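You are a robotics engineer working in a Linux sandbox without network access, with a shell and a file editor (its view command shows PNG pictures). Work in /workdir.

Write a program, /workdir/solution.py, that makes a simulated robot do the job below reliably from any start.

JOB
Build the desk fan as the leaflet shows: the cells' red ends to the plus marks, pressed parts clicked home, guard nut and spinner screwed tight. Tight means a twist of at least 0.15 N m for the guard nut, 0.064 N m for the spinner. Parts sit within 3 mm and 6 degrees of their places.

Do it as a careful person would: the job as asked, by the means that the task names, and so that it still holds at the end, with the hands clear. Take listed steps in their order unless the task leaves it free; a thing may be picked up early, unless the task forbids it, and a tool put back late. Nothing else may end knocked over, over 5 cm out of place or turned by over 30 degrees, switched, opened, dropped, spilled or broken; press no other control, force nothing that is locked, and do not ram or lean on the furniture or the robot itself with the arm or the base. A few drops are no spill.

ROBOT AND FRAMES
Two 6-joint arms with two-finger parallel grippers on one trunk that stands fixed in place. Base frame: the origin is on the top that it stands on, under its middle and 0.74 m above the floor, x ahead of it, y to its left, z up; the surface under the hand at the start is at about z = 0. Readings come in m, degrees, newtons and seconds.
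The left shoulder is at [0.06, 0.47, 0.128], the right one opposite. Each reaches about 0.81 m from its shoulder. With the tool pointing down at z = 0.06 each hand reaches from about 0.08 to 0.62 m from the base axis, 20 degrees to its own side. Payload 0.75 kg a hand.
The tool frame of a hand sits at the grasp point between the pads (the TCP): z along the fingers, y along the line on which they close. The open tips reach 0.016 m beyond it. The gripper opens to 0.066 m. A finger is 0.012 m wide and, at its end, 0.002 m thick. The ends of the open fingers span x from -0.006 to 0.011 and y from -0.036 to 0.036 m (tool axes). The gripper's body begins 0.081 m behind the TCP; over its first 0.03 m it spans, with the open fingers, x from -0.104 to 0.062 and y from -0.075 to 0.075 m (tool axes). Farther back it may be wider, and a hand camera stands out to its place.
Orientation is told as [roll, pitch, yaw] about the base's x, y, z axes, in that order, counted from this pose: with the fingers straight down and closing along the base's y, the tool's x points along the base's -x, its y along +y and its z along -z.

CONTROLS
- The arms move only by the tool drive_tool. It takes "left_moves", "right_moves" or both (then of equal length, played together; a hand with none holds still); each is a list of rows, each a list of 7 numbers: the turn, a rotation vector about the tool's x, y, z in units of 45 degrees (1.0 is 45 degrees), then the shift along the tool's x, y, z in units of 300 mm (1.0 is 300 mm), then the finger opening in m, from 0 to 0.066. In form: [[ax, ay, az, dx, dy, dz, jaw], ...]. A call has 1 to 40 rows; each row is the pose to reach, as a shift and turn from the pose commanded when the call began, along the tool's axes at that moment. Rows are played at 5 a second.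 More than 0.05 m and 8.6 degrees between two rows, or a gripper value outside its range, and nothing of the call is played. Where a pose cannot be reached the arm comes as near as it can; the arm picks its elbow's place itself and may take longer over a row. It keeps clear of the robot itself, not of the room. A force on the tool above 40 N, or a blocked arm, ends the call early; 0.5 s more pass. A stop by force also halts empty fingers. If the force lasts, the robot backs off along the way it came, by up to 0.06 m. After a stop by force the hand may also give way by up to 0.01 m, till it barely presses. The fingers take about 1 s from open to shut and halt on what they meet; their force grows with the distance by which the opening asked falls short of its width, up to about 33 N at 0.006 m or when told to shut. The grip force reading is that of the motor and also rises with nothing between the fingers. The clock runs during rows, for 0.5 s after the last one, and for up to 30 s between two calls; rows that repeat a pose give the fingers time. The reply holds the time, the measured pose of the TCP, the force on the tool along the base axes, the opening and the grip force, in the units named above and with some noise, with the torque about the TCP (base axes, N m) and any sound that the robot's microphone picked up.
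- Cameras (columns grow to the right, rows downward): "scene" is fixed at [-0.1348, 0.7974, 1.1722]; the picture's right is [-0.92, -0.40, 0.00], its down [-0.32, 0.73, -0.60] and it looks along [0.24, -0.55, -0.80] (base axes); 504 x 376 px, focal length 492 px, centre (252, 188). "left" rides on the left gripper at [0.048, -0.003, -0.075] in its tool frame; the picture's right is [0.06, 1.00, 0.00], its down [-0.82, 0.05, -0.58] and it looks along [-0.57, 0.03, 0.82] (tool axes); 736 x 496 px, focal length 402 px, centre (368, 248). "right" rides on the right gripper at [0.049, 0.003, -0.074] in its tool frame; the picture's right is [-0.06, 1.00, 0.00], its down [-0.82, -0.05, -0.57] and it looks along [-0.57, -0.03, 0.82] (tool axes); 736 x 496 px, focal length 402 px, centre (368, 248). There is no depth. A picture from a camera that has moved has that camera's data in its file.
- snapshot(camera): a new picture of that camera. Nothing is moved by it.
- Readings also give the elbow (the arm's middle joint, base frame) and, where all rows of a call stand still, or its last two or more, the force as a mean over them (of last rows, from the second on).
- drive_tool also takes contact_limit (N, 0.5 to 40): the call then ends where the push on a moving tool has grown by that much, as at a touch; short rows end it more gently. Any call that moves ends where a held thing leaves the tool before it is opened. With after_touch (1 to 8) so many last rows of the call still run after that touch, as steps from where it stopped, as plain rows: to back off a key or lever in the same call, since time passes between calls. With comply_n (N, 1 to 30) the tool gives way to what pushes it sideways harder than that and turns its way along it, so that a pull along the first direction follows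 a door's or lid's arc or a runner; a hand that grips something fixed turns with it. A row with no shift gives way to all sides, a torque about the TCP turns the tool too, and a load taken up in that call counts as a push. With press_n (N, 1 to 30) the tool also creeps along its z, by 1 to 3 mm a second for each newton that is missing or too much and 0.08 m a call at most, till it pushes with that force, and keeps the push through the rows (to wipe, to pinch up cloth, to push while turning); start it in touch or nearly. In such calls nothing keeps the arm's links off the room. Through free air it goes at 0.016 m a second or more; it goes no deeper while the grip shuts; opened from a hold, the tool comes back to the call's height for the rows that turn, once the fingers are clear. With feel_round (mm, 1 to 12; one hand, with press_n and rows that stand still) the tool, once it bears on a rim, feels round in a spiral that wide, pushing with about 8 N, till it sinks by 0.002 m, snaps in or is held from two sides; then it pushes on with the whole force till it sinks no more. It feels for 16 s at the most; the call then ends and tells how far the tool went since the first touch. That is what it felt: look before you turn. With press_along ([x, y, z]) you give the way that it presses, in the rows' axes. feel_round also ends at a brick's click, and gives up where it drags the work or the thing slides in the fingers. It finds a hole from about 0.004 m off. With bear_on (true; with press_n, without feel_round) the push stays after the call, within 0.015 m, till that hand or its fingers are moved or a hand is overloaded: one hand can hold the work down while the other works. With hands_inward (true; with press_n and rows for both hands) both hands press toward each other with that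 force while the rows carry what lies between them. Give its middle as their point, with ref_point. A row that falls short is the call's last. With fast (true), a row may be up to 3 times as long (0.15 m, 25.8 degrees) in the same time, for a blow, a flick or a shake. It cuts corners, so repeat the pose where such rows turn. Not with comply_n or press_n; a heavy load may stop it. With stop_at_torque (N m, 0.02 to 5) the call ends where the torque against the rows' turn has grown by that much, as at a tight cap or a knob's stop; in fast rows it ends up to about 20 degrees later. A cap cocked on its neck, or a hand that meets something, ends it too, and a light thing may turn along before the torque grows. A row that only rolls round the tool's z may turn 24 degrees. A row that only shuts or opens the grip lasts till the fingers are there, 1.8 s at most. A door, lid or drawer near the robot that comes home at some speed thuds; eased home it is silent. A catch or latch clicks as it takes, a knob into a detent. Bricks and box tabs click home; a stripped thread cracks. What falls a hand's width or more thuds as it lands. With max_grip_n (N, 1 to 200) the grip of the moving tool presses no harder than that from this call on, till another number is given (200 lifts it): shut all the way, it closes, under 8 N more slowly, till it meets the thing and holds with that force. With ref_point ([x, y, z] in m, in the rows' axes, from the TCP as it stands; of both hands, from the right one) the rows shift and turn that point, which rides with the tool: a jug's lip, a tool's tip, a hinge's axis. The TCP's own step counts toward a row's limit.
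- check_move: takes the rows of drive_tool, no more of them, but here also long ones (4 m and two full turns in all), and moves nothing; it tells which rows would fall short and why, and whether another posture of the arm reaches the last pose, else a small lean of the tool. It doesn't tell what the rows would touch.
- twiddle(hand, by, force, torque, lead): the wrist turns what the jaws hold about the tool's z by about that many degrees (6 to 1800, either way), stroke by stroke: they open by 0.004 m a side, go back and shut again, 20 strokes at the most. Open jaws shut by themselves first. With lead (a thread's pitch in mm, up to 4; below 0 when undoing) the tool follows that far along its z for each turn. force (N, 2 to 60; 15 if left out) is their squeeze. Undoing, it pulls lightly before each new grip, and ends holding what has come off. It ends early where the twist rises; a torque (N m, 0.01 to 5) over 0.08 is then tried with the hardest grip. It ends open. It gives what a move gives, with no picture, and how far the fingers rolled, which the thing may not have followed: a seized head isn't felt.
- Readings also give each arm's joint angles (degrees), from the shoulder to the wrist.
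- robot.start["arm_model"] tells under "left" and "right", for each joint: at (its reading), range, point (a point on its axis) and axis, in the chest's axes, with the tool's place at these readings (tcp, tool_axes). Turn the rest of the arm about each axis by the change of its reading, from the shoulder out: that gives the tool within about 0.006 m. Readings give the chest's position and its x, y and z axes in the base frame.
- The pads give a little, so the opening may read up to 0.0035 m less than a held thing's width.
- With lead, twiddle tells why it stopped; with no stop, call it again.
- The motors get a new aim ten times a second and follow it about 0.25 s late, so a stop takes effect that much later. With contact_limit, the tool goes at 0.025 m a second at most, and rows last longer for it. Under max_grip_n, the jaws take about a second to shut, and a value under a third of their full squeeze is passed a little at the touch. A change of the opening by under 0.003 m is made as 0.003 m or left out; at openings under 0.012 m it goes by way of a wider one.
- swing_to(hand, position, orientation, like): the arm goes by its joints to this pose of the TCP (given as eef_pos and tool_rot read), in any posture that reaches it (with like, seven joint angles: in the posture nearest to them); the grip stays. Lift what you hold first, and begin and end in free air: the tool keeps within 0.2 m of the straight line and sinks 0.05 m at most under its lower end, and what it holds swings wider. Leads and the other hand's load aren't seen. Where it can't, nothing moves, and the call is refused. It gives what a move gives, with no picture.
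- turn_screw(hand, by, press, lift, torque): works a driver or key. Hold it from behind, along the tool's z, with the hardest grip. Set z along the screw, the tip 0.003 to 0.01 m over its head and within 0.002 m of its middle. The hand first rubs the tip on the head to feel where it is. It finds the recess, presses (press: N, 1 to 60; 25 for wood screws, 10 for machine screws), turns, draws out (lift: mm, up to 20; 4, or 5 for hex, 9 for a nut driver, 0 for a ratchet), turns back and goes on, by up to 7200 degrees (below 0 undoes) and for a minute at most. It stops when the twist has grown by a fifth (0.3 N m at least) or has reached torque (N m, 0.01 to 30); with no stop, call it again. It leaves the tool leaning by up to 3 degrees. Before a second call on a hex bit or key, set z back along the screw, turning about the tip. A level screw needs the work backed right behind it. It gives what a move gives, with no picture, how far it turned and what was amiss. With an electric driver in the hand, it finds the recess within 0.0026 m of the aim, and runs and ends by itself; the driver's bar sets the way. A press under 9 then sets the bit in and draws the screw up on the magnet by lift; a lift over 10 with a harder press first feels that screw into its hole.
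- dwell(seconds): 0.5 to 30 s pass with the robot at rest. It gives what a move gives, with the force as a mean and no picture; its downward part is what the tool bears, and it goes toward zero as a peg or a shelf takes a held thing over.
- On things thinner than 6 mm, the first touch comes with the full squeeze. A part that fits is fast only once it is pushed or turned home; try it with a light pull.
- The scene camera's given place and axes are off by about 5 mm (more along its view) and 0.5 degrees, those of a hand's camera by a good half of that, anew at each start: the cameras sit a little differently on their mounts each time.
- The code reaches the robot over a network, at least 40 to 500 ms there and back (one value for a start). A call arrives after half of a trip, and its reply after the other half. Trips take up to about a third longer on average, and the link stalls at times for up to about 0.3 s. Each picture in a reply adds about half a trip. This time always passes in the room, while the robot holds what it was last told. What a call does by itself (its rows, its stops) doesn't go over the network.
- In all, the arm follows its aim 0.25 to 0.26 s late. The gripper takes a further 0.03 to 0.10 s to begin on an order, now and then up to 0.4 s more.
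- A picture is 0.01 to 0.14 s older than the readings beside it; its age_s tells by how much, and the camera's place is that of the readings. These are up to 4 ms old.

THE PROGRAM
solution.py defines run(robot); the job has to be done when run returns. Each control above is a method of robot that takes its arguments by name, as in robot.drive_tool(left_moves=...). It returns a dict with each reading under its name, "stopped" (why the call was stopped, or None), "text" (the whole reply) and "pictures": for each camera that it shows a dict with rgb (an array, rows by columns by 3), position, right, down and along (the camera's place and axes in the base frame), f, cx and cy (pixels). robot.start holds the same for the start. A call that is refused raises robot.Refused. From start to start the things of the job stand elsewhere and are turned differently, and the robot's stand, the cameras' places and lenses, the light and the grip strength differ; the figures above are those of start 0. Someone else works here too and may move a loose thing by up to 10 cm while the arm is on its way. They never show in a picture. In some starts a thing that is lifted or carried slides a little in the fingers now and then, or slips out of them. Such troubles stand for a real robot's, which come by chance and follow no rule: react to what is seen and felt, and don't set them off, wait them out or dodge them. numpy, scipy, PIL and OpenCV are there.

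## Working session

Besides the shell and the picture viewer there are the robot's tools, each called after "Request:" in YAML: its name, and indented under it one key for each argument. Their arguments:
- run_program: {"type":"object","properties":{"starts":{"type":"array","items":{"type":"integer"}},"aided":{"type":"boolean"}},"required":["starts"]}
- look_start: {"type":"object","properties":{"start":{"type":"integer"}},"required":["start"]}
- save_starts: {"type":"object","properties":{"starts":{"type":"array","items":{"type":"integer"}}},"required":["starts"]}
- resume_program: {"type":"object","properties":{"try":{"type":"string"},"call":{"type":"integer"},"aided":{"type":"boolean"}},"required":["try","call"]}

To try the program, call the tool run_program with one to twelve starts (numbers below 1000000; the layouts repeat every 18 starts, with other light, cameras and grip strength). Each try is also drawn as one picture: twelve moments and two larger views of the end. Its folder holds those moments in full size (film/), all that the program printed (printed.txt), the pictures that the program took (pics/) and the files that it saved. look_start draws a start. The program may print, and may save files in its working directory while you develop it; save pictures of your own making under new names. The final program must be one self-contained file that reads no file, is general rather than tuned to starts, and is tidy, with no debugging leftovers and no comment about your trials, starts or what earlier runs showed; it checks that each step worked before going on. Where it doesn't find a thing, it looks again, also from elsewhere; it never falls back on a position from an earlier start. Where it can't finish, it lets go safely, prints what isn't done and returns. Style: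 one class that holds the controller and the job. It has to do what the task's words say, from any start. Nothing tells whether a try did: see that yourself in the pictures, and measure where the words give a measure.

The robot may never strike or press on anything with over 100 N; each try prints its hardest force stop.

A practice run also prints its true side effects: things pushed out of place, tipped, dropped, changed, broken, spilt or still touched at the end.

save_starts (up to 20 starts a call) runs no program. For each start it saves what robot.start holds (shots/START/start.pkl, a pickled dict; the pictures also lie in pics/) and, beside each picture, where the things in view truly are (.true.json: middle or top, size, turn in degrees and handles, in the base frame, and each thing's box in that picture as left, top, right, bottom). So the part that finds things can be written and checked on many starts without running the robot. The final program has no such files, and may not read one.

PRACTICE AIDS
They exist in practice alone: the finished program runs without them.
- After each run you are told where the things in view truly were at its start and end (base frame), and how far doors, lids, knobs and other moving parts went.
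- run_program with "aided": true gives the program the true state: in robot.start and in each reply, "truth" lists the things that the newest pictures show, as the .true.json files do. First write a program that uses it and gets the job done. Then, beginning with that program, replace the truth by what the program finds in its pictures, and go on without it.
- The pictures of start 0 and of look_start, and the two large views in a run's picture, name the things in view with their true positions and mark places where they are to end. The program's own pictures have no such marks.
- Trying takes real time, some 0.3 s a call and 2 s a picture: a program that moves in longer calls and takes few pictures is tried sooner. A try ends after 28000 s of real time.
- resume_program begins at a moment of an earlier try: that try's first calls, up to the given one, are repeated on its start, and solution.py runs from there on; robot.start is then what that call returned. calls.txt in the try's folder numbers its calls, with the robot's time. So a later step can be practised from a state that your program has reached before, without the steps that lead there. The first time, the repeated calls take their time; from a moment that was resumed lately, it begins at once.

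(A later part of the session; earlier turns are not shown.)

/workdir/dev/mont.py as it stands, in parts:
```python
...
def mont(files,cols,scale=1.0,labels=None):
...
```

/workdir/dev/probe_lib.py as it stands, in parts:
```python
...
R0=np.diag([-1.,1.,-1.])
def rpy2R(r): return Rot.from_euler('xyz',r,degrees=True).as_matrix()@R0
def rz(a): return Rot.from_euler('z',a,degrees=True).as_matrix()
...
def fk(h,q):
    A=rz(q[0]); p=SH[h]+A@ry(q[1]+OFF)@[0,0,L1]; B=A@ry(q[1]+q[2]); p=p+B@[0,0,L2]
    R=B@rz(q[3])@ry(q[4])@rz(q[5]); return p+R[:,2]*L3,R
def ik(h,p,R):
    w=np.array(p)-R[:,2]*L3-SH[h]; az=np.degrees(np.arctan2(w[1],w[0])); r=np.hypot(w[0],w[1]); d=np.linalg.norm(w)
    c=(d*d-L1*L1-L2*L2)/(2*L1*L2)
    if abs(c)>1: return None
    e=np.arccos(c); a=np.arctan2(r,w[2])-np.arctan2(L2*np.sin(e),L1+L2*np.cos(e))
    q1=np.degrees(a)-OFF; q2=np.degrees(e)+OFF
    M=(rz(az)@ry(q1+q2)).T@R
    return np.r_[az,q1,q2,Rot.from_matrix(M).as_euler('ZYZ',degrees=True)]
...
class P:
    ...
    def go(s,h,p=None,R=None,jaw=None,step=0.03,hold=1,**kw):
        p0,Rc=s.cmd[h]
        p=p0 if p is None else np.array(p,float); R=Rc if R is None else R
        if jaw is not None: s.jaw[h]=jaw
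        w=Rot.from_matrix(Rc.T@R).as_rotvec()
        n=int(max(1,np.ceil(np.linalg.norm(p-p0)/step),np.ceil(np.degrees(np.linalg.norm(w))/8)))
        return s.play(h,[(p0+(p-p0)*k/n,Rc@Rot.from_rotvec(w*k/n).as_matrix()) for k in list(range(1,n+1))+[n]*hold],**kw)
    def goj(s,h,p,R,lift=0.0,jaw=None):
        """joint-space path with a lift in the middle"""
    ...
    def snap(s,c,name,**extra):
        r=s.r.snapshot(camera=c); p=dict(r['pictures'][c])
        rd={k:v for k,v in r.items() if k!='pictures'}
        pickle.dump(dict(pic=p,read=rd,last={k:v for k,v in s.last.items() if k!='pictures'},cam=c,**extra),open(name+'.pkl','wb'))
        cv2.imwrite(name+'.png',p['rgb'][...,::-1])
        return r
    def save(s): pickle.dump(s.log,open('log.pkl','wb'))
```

View /workdir/dev/m1.png

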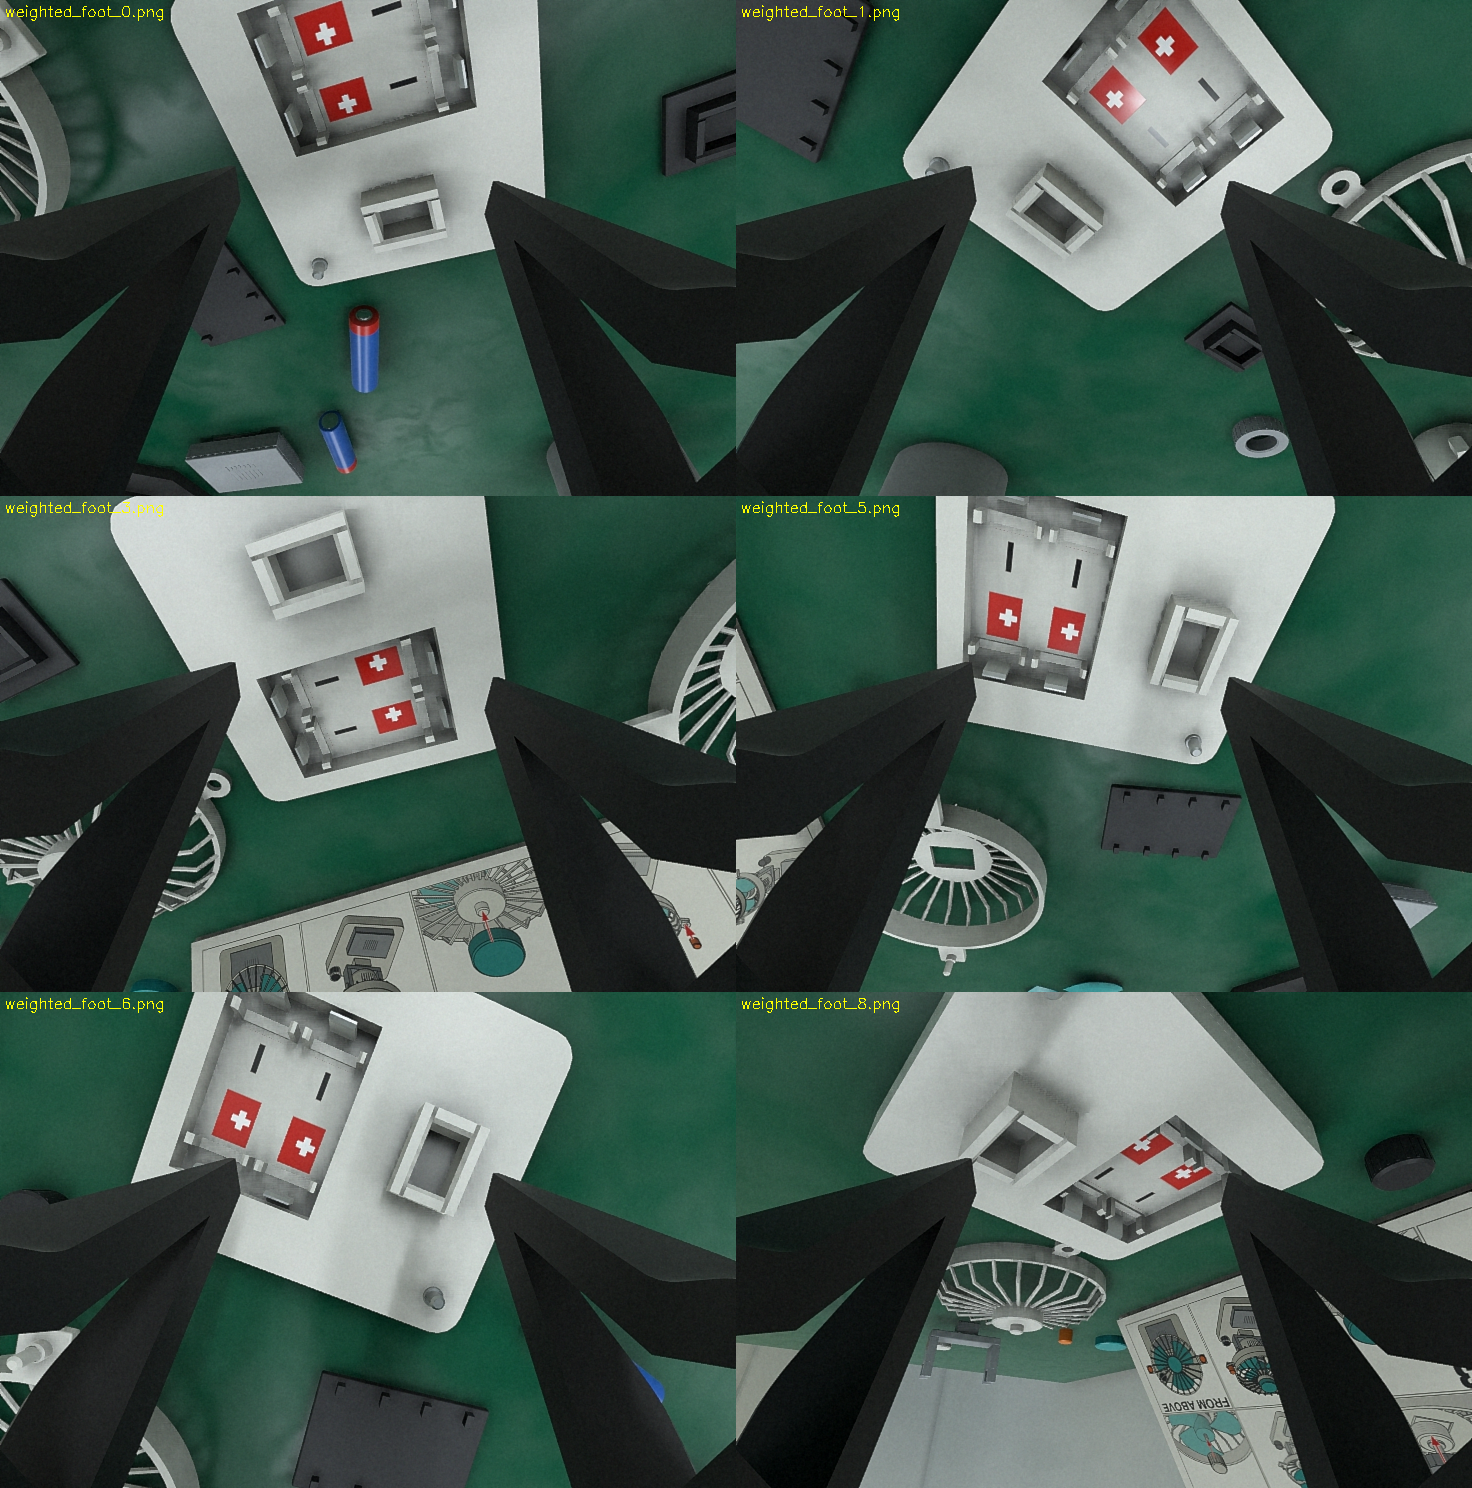

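```bash
cd /workdir; cat > dev/crop.py <<'E'
import sys,cv2,numpy as np
sys.path.insert(0,'/workdir/dev'); from mont import mont
out,cols,scale=sys.argv[1],int(sys.argv[2]),float(sys.argv[3]); x0,y0,x1,y1=map(int,sys.argv[4].split(','))
fs=sys.argv[5:]
def g(i): return (255*(i/255.)**0.8).astype(np.uint8)
cv2.imwrite(out,mont([g(cv2.imread(f)[y0:y1,x0:x1]) for f in fs],cols,scale,[f.split('/')[-1][:-4] for f in fs]))
E
cd runs/003_start4; python3 ../../dev/crop.py ../../dev/m1.png 4 1.0 170,20,570,380 yoke_{0,2,3,6,7,8,9,10}.png motor_pod_{0,2,3,6,7,8,9,10}.png; python3 ../../dev/crop.py ../../dev/m2.png 3 0.9 80,0,680,380 back_guard_{0,2,6,8}.png front_guard_{0,2,6,8}.png three_blade_propeller_{0,2,6,8}.png
```

```text
(no output)
```

View /workdir/dev/m1.png

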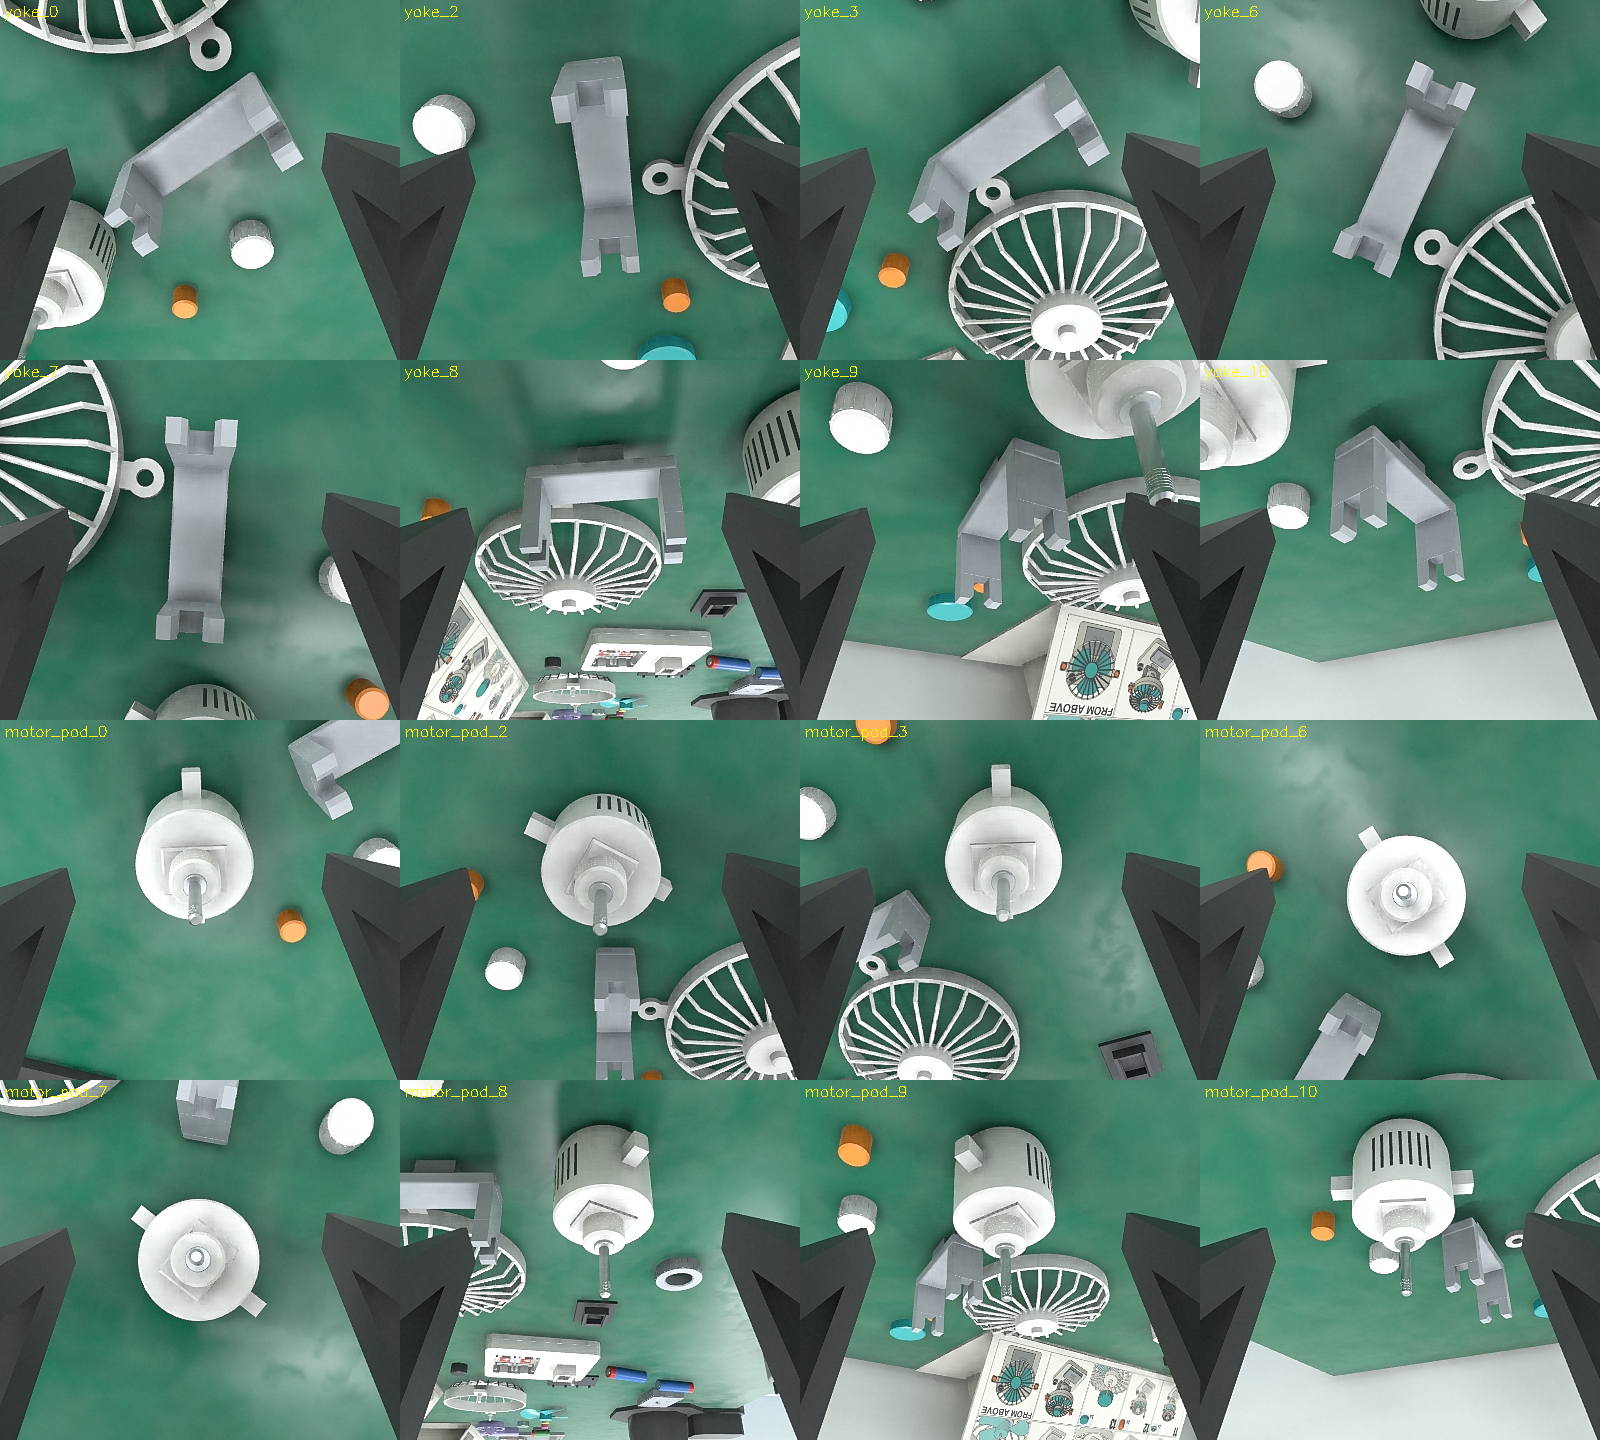

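View /workdir/dev/m2.png

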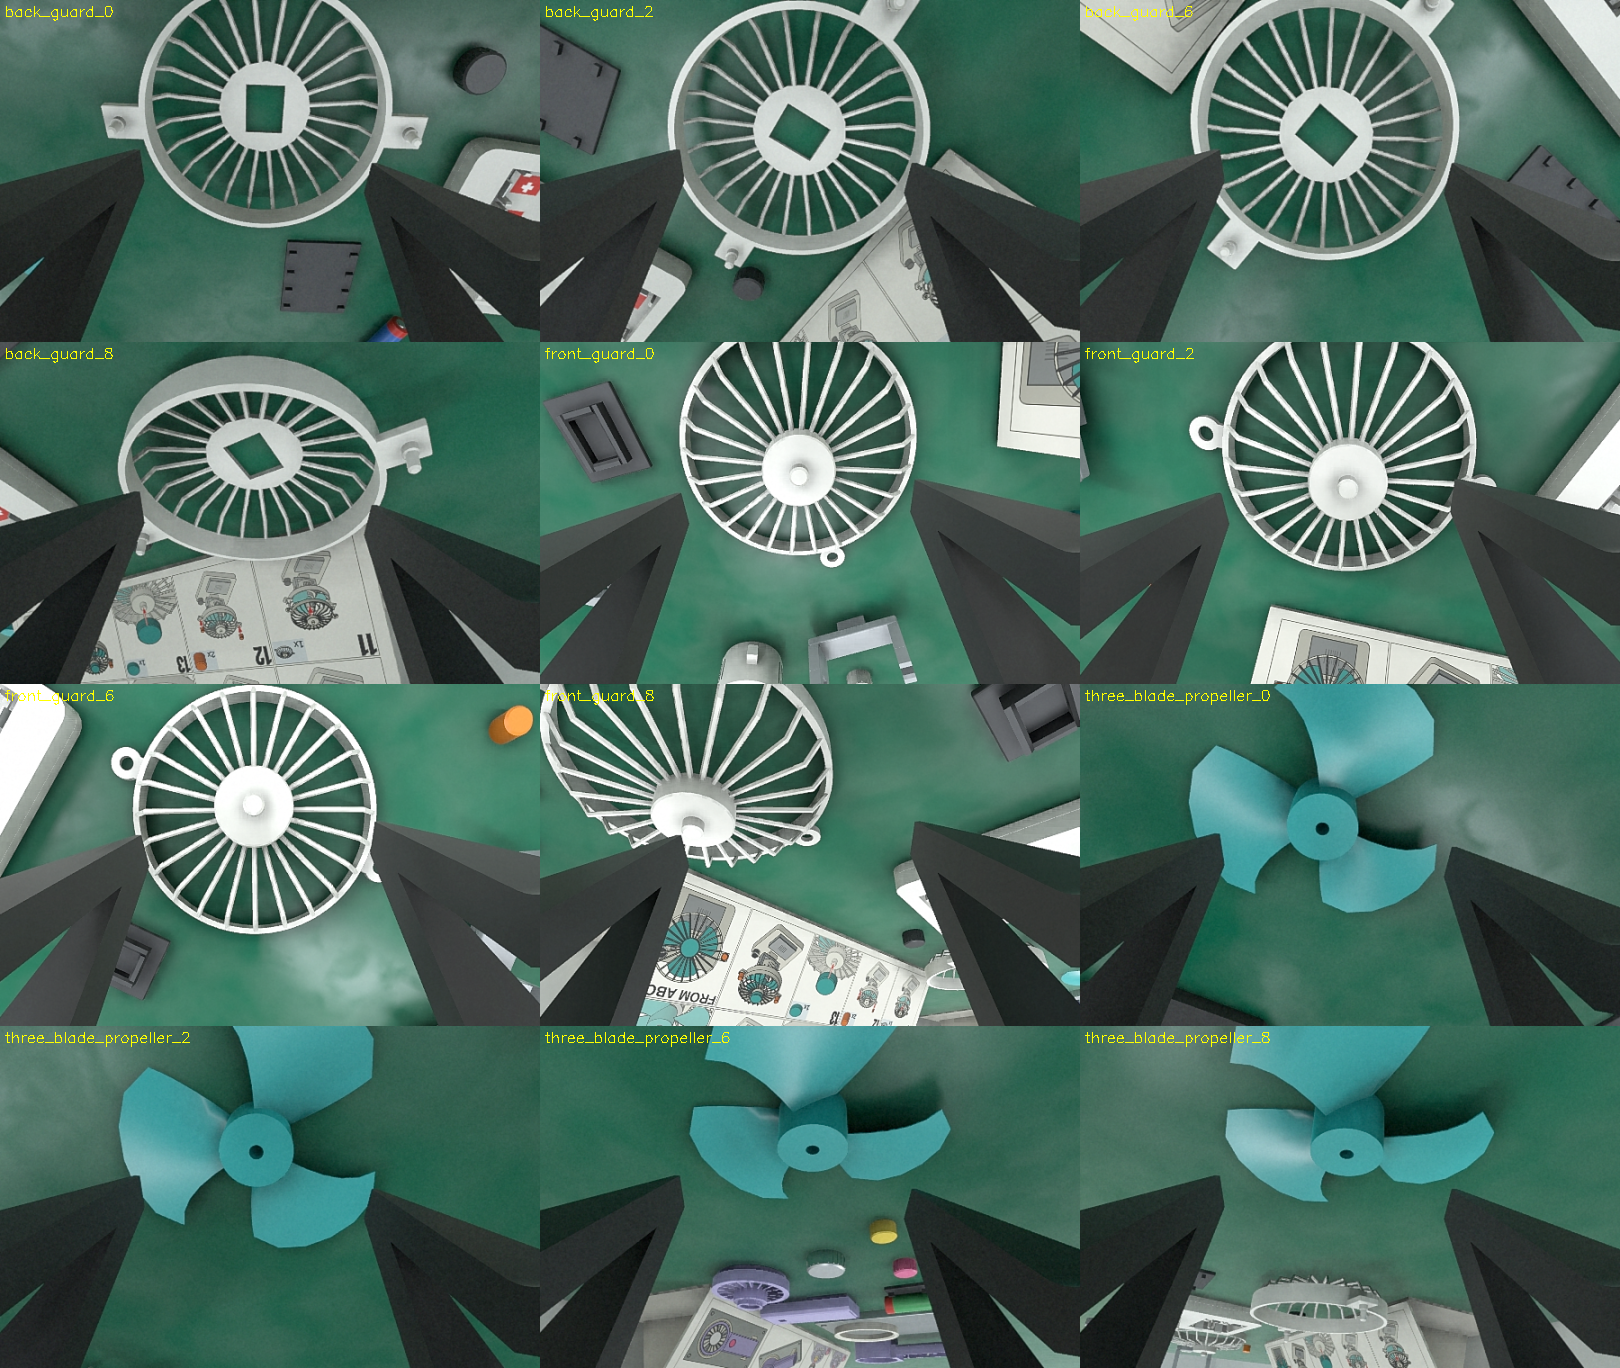

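```bash
cd /workdir/runs/003_start4; python3 ../../dev/crop.py ../../dev/m1.png 4 1.25 230,70,530,310 battery_lid_{0,2,6,8}.png long_cell_{0,2,6,8}.png speed_knob_{0,6}.png guard_nut_{0,6}.png spinner_{0,6}.png rim_clip_{0,6}.png centre_cap_{0,3}.png guard_nut_8.png spinner_8.png
```

```text
(no output)
```

View /workdir/dev/m1.png

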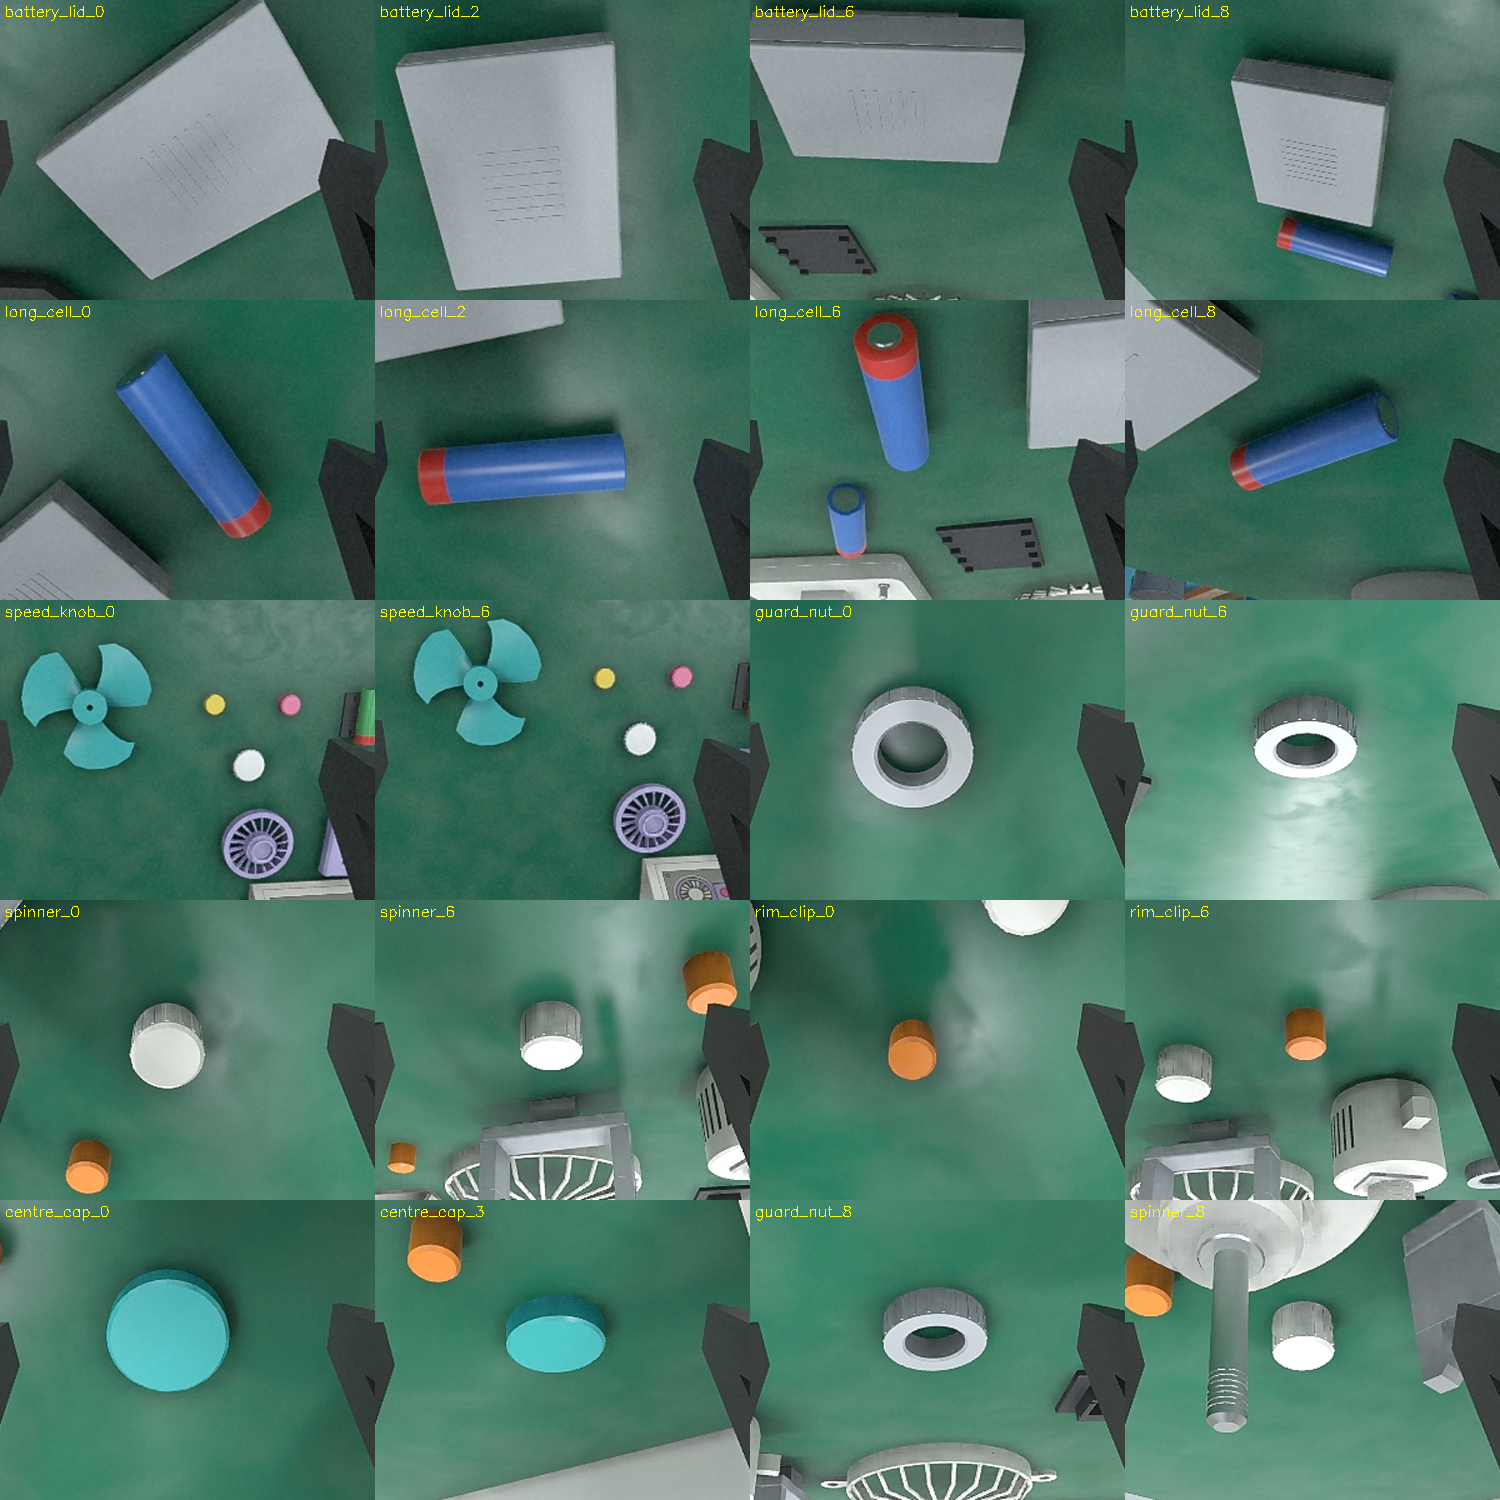

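```bash
cd /workdir; python3 - <<'E'
import sys; sys.path.insert(0,'dev')
from probe_lib import *
np.set_printoptions(suppress=True,linewidth=200)
L=pickle.load(open('runs/003_start4/log.pkl','rb'))
import collections
prev={}
for i,l in enumerate(L):
    h=l['h'];p,R=l['cmd'][-1]; r=l['read']; pm=np.array(r[h+'_eef_pos']);Rm=rpy2R(r[h+'_tool_rot'])
    txt=r['text'].split('clock:')[0].strip()
    qc=ik(h,p,R); qm=ik(h,pm,Rm)
    if txt not in prev or i<14 or (h=='left' and 54<i<72): print(i,h,np.round((pm-p)*1000,1),np.round(qc,0),np.round(qm-qc,2),txt[:200])
    prev[txt]=1
E
```

```text
0 left [ 2.2 -0.2 -2.1] [ -6. -32. 115.   0.  97.  -6.] [ 0.66  0.61  0.02 -0.64 -0.28  0.79] 
1 right [ 2.7 -0.4  0.3] [  6. -32. 115.   0.  97.   6.] [-0.41  0.5  -0.38  0.2  -0.14 -0.48] 
2 left [0.5 1.  7.4] [-55.  28.  76.   0.  76. 150.] [ 0.09 -1.25  0.63  0.07 -0.49 -0.3 ] 
3 left [-0.2 -1.6  4. ] [-55.  27.  78.   0.  75.  91.] [-0.18 -0.1  -0.61  0.1   0.52 -0.28] 
4 left [ 1.1 -0.8  1.6] [-55.  26.  79.  -0.  75.  30.] [-0.01  0.19 -0.63  0.14  0.47 -0.02] 
5 left [0.  2.  0.5] [-56.  26.  79.   0.  75. -30.] [ 0.08 -0.22  0.26  0.13  0.15 -0.13] 
6 left [1.4 0.2 7.6] [-57.  27.  78.  -0.  75. -91.] [ 0.11 -0.88 -0.04  0.11  0.02  0.31] 
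7 left [ 0.1 -0.9  8.4] [ -56.   28.   76.    0.   76. -150.] [-0.07 -1.    0.02  0.08 -0.1   0.02] 
8 left [-3.3 -0.1 -4.9] [ -49.    9.  112.  -24.   34. -136.] [-0.37  0.56 -0.07  0.52  0.5  -0.63] 
9 left [-0.1  1.7  5.1] [-72.  20.  97.  34.  60. -93.] [ 0.01 -0.9   0.42  0.1   0.05 -0.56] 
10 left [-1.4 -0.2 -6.3] [-56.   6. 118.  -0.  26.   0.] [-0.3   0.83 -0.01  0.66 -0.02 -0.58] 
11 left [-1.   1.3  4.3] [-39.  20.  97. -34.  60.  93.] [ 0.02 -0.77  0.3   0.13  0.16  0.  ] 
12 left [ -1.3   0.3 -12. ] [-39.  15.  88. -31.  72.  85.] [-0.01  1.21  0.52 -0.21 -0.12  0.31] 
13 left [ 2.9  1.7 -0.9] [ -6. -32. 115.   0.  97.  -6.] [ 1.73  0.51 -0.15 -1.11 -0.34  2.  ] 
55 left [ 2.4 -1.7  3.9] [-85.  -7. 130.   0.  56. -94.] [-0.01 -0.58 -0.25  0.79  0.08 -0.45] 
56 left [ 0.5 -1.5  6.5] [ -83.   -4.  127.    0.   57. -152.] [-0.39 -0.86 -0.47  0.78  0.66 -0.82] 
57 left [ 2.1 -1.2  4. ] [-119.   -9.  140.   35.   59. -119.] [-0.09 -0.44 -0.14  0.82  0.75 -0.81] 
58 left [ 1.  -0.8  0.1] [-81. -42. 162.  -0.  29.   0.] [-1.07  0.19 -0.01  2.78 -0.34 -2.85] 
59 left [-1.   1.9  1.8] [-43.  -9. 140. -35.  59. 119.] [ 0.14 -1.25  0.77 -0.09 -0.39  0.53] 
60 left [-1.7  0.7 -3.2] [-43. -19. 131. -31.  75. 108.] [ 0.05  0.06  0.72 -0.37 -0.46  0.35] 
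61 left [-1.5  1.7 -5.3] [ -6. -32. 115.   0.  97.  -6.] [ 1.68  0.04  1.   -1.16 -0.32  1.85] 
62 left [ 1.7 -0.7  5.9] [-73. -19. 142.   0.  57. 153.] [ 0.07 -1.31 -0.25  0.39  0.49 -0.38] 
63 left [-0.2 -1.2  4. ] [-70. -23. 145.   0.  58.  96.] [-0.68 -1.11 -0.05  0.59  0.11 -0.73] 
64 left [ 1.  -0.4  4.1] [-72. -27. 148.  -0.  59.  33.] [-0.26 -1.33 -0.01  0.53  0.21 -0.48] 
65 left [ 0.4 -1.7  3.7] [-79. -27. 148.  -0.  59. -33.] [-0.51 -1.12 -0.06  0.56 -0.07 -0.84] 
66 left [ 1.7 -1.7  3.4] [-82. -23. 145.  -0.  58. -96.] [-0.22 -0.84 -0.12  0.73 -0.08 -0.55] 
67 left [-0.8 -3.2  4.5] [ -79.  -19.  142.   -0.   57. -153.] [-0.83 -0.72 -0.41  0.58  0.1  -0.6 ] 
68 left [ 4.1 -1.2  8.7] [-130.  -21.  150.   30.   67. -130.] [ 2.59 -1.6  -1.27 -1.27  1.81 -1.43] 
69 left [-10.1  -2.9  38.6] [-76. -77. 170.   0.  57.  -0.] [-25.33  20.96 -14.54  12.9   14.24 -61.47] 
70 left [-15.5  36.   30.7] [-21. -21. 150. -30.  67. 130.] [  9.65 -14.46   1.49   5.19  11.64 -34.37] 
71 left [ 0.9 24.3 22.6] [-21. -31. 140. -27.  85. 120.] [  6.88  -5.02  -2.09   2.5    6.76 -33.67] 
```

```bash
cd /workdir; python3 - <<'E'
import sys; sys.path.insert(0,'dev')
from probe_lib import *
np.set_printoptions(suppress=True,linewidth=200,precision=3)
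L=pickle.load(open('runs/003_start4/log.pkl','rb'))
print({k:v for k,v in L[69]['read'].items() if not k.startswith('right') and k!='text'}); 
print([l for l in L[69]['read']['text'].split('\n') if not l.startswith(('left_','right_','chest'))])
def jac(h,q):
    p,R=fk(h,q);J=np.zeros((6,6))
    for i in range(6):
        d=np.zeros(6);d[i]=1e-4;p2,R2=fk(h,q+d)
        J[:3,i]=(p2-p)/np.radians(1e-4);J[3:,i]=Rot.from_matrix(R2@R.T).as_rotvec()/np.radians(1e-4)
    return J
for hh in('left','right'):
  X=[];Y=[]
  for i,l in enumerate(L):
    h=l['h']
    if h!=hh or (h=='left' and i>67): continue
    p,R=l['cmd'][-1]; r=l['read']; pm=np.array(r[h+'_eef_pos']);Rm=rpy2R(r[h+'_tool_rot'])
    if np.linalg.norm(pm-p)>0.016: break
    qc=ik(h,p,R); qm=ik(h,pm,Rm)
    tau=jac(h,qm).T@np.r_[r[h+'_ft_force'],r[h+'_moment']]
    X.append(qm-qc);Y.append(tau)
  X=np.array(X);Y=np.array(Y); print(hh,len(X))
  for j in range(6):
    a=np.polyfit(X[:,j],Y[:,j],1); print(j,'Nm/deg, off',a,'res',np.std(Y[:,j]-np.polyval(a,X[:,j])).round(3),'range',np.percentile(X[:,j],[0,10,50,90,100]))
E
```

```text
{'stopped': None, 'clock': 247.4, 'left_eef_pos': [0.0796, 0.3501, 0.1043], 'left_tool_rot': [-1.8, -15.5, -42.5], 'left_ft_force': [-3.9, -6.6, 4.2], 'left_moment': [0.35, -0.15, 0.08], 'left_grip_width': 0.0659, 'left_finger_force': 0.0, 'left_joint angles': [100.9, -55.9, 0.0, 155.3, -12.8, 71.3, 61.3], 'left_elbow': [0.101, 0.6811, 0.3449], 'left hand out of reach, approached as far as the arm can': "row 7 (row 7: the arm would meet the robot's body; short by 0.007 m and 9.0 degrees)", "left joints allow a turn about the tool's z of": [50.0, 0.0], 'chest position': [-0.0001, 0.0, 0.1281], 'chest axes': [[1.0, 0.0, 0.0], [0.0, 1.0, 0.0], [0.0, 0.0, 1.0]]}
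['clock: 247.4', "left hand out of reach, approached as far as the arm can: row 7 (row 7: the arm would meet the robot's body; short by 0.007 m and 9.0 degrees)", "left joints allow a turn about the tool's z of: [50.0, 0.0]"]
left 54
0 Nm/deg, off [ 0.011 -0.018] res 0.411 range [-1.072 -0.353  0.076  0.605  1.732]
1 Nm/deg, off [ 1.021 -0.1  ] res 0.879 range [-1.335 -1.132 -0.564  0.719  1.212]
2 Nm/deg, off [ 2.691 -1.148] res 1.36 range [-0.667 -0.455 -0.033  0.856  1.21 ]
3 Nm/deg, off [0.016 0.097] res 0.24 range [-2.639 -1.296 -0.37   0.78   2.78 ]
4 Nm/deg, off [-0.011 -0.17 ] res 0.959 range [-0.753 -0.333  0.067  0.505  0.747]
5 Nm/deg, off [-0.001  0.011] res 0.046 range [-2.851 -0.704  0.311  1.44   2.201]
right 92
0 Nm/deg, off [ 0.092 -0.101] res 0.549 range [-0.839 -0.303 -0.041  0.355  0.865]
1 Nm/deg, off [ 0.984 -0.316] res 1.075 range [-1.395 -0.873 -0.426  0.995  1.779]
2 Nm/deg, off [ 3.48 -0.74] res 1.662 range [-1.037 -0.498 -0.161  0.695  1.086]
3 Nm/deg, off [-0.004  0.108] res 0.229 range [-2.034 -0.659 -0.049  0.427  1.445]
4 Nm/deg, off [-0.985 -0.229] res 1.145 range [-1.079 -0.274  0.079  0.456  0.812]
5 Nm/deg, off [0.014 0.006] res 0.048 range [-1.203 -0.696  0.062  0.761  2.293]
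```

```bash
cd /workdir; cat dev/probe_lib.py > solution.py; cat >> solution.py <<'E'
def run(robot):
    s=P(robot); s.verbose=False
    T={t['name']:t for t in robot.start['truth']}
    s.goj('right',np.array([0.25,-0.45,0.25]),rpy2R([0,0,0]))
    h='left'; c=np.array(T['weighted foot']['centre'])
    R=rz(-55)@R0; p0=np.array([c[0]-0.01,c[1]+0.015,0.09])
    s.goj(h,p0+[0,0,.06],R); s.go(h,p0,R)
    k=0
    def sn():
        nonlocal k
        s.snap(h,'a%03d'%k,cmd=s.cmd[h],i=len(s.log)-1); k+=1
    sn()
    r=robot.dwell(seconds=3); print('dwell',s.last[h+'_eef_pos'],r[h+'_eef_pos'],s.last[h+'_ft_force'],r[h+'_ft_force'])
    for ax in (np.array([0,0,1.]),rz(-55)@[1,0,0],rz(-55)@[0,1,0]):
        for j,d in enumerate(list(range(2,21,2))+list(range(18,-21,-2))+list(range(-18,1,2))):
            s.go(h,p0+ax*d/1000,hold=0)
            if j%2==1: sn()
    s.verbose=True
    print('n',len(s.log))
    r=robot.swing_to(hand=h,position=[float(x) for x in p0+[0,0,.02]],orientation=[0,0,-55]); print(r['text'][:600]); s.cmd[h]=(p0+[0,0,.02],R); s.last=r
    sn()
    # touch the foot's top beside the socket with shut fingers
    a=np.radians(T['weighted foot']['yaw']); spot=c+rz(T['weighted foot']['yaw'])@[-0.04,0.035,0]; spot[2]=0.065
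    s.go(h,spot,jaw=0.0,hold=6); sn()
    s.go(h,spot-[0,0,0.05],contact_limit=4); sn()
    def raw(rows,**kw):
        s.last=r=robot.drive_tool(left_moves=rows,**kw)
        print(kw,'t',r['clock'],r[h+'_eef_pos'],r[h+'_tool_rot'],r[h+'_ft_force'],r['stopped'],[l for l in r['text'].split('\n') if not l.startswith(('left_','right_','chest','clock','left joints'))]); sn()
    Z=[0,0,0,0,0,0,0.0]
    for n in (3,8,15,25,3):
        raw([Z]*8,press_n=n)
    raw([Z]*3)
    for i in range(8): raw([[0,0,0,0,0,-0.003/0.3,0.]]*2)
    for i in range(16): raw([[0,0,0,0,0,0.003/0.3,0.]]*2)
    raw([[0,0,0,0,0,-0.04/0.3,0.]]*2)
    s.save()
E
```

```text
(no output)
```

Request:
run_program:
  starts: [4]
  aided: true

```text
start 4: the program ran to its end; ended at 188 s after 253 calls; force stops 1, the hardest at 45 N; side effects: none; picture: runs/004_start4/film.png
truly, at the start (base frame, m): weighted foot middle [0.329, 0.073, 0.017], turned 83.0 degrees; back guard middle [0.415, 0.255, 0.022], turned -90.0 degrees; three-blade propeller middle [0.316, 0.471, 0.01], turned -84.0 degrees; front guard middle [0.382, -0.102, 0.021], turned -86.0 degrees; long cell middle [0.104, 0.201, 0.009], turned 167.0 degrees; long cell middle [0.2, 0.137, 0.009], turned -23.0 degrees; battery lid middle [0.107, 0.285, 0.009], turned -97.0 degrees; speed knob middle [0.442, 0.139, 0.007], turned 112.0 degrees; yoke middle [0.389, -0.25, 0.029], turned -173.0 degrees; motor pod middle [0.298, -0.269, 0.044], turned -111.0 degrees; guard nut middle [0.216, -0.155, 0.006], turned -6.0 degrees; spinner middle [0.384, -0.319, 0.008], turned -83.0 degrees; rim clip middle [0.33, -0.339, 0.007], turned -152.0 degrees; rim clip middle [0.485, -0.207, 0.007], turned -155.0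 degrees; centre cap middle [0.547, -0.205, 0.005], turned -38.0 degrees; yoke rest middle [0.275, -0.065, 0.006], turned -90.0 degrees
truly, at the end (base frame, m): weighted foot middle [0.329, 0.073, 0.017], turned 83.0 degrees; back guard middle [0.415, 0.255, 0.022], turned -90.0 degrees; three-blade propeller middle [0.316, 0.471, 0.01], turned -84.0 degrees; front guard middle [0.382, -0.102, 0.021], turned -86.0 degrees; long cell middle [0.104, 0.201, 0.009], turned 167.0 degrees; long cell middle [0.2, 0.137, 0.009], turned -23.0 degrees; battery lid middle [0.107, 0.285, 0.009], turned -97.0 degrees; speed knob middle [0.442, 0.139, 0.007], turned 112.0 degrees; yoke middle [0.389, -0.25, 0.029], turned -173.0 degrees; motor pod middle [0.298, -0.269, 0.044], turned -111.0 degrees; guard nut middle [0.216, -0.155, 0.006], turned -6.0 degrees; spinner middle [0.384, -0.319, 0.008], turned -83.0 degrees; rim clip middle [0.33, -0.339, 0.007], turned -152.0 degrees; rim clip middle [0.485, -0.207, 0.007], turned -155.0 degrees; centre cap middle [0.547, -0.205, 0.005], turned -38.0 degrees; yoke rest middle [0.275, -0.065, 0.006], turned -90.0 degrees
 [-4.2, 10.6, 11.3] None []
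{} t 153.9 [0.2896, 0.0398, 0.0336] [0.1, 0.3, -55.1] [-4.9, 10.6, 11.0] None []
{} t 155.3 [0.2896, 0.0398, 0.0336] [0.1, 0.3, -55.1] [-5.8, 11.5, 5.1] None []
{} t 156.6 [0.2894, 0.0398, 0.0337] [0.2, 0.5, -55.0] [-5.7, 13.4, 0.0] None []
{} t 158.0 [0.2888, 0.0404, 0.0338] [0.2, 0.8, -55.1] [-5.7, 11.8, -0.2] None []
{} t 159.3 [0.2884, 0.0409, 0.0339] [0.2, 1.1, -55.1] [-1.9, 4.7, -0.7] None []
{} t 160.7 [0.2878, 0.0415, 0.0347] [0.3, 1.4, -55.1] [-5.1, 10.0, -1.7] None []
{} t 162.0 [0.2881, 0.0411, 0.0371] [0.3, 1.5, -55.1] [-4.8, 9.2, -2.5] None []
{} t 163.4 [0.2877, 0.0417, 0.0375] [0.3, 1.7, -55.1] [-3.0, 6.7, -2.9] None []
{} t 164.8 [0.2875, 0.0418, 0.039] [0.3, 2.0, -55.1] [-3.4, 8.0, -4.2] None []
{} t 166.2 [0.2876, 0.0416, 0.0393] [0.3, 1.9, -55.1] [-0.4, 1.4, -0.8] None []
{} t 167.5 [0.2881, 0.0404, 0.0391] [0.3, 1.5, -55.1] [3.5, -7.5, 2.7] None []
{} t 168.9 [0.2885, 0.0403, 0.0383] [0.3, 1.3, -55.1] [3.7, -7.3, 3.1] None []
{} t 170.3 [0.289, 0.0395, 0.0369] [0.2, 0.9, -55.1] [2.5, -4.6, 4.2] None []
{} t 171.7 [0.2891, 0.0392, 0.0356] [0.2, 0.7, -55.1] [1.5, -3.4, 3.5] None []
{} t 173.0 [0.2894, 0.0387, 0.0345] [0.2, 0.6, -55.1] [0.6, -1.9, 5.3] None []
{} t 174.4 [0.2894, 0.039, 0.0335] [0.2, 0.6, -55.1] [-0.5, 1.1, 10.2] None []
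{} t 175.7 [0.2894, 0.039, 0.0334] [0.2, 0.6, -55.1] [-0.3, -2.2, 16.0] None []
{} t 177.1 [0.2894, 0.039, 0.0334] [0.2, 0.3, -55.1] [0.8, -2.9, 19.2] None []
{} t 178.5 [0.2894, 0.0391, 0.0334] [0.1, 0.1, -55.1] [0.2, 0.2, 22.5] None []
{} t 179.8 [0.2894, 0.0391, 0.0334] [0.1, 0.0, -55.1] [-0.8, 1.9, 25.1] None []
{} t 181.2 [0.2894, 0.0391, 0.0333] [0.1, -0.1, -55.1] [-1.3, 4.7, 29.6] None []
{} t 182.6 [0.2895, 0.0391, 0.0333] [0.1, -0.2, -55.1] [-3.0, 6.0, 32.0] None []
{} t 183.9 [0.2895, 0.0391, 0.0333] [0.1, -0.3, -55.1] [-2.5, 7.5, 35.3] None []
{} t 185.3 [0.2895, 0.0391, 0.0333] [0.1, -0.6, -55.1] [-3.3, 6.8, 38.0] None []
{} t 186.6 [0.2902, 0.0384, 0.0338] [0.0, -0.9, -55.0] [0.9, -1.8, 1.7] stopped in row 2 (left hand): the force on the tool passed its limit at 45 N (the readings are from after the stop); the commanded pose is now the measured one ['stops so far: 1, the hardest at 45 N', 'stopped in row 2 (left hand): the force on the tool passed its limit at 45 N (the readings are from after the stop); the commanded pose is now the measured one']
{} t 188.0 [0.2877, 0.0439, 0.0599] [0.2, 0.8, -55.1] [-0.8, -0.1, -7.0] None ['stops so far: 1, the hardest at 45 N']
```

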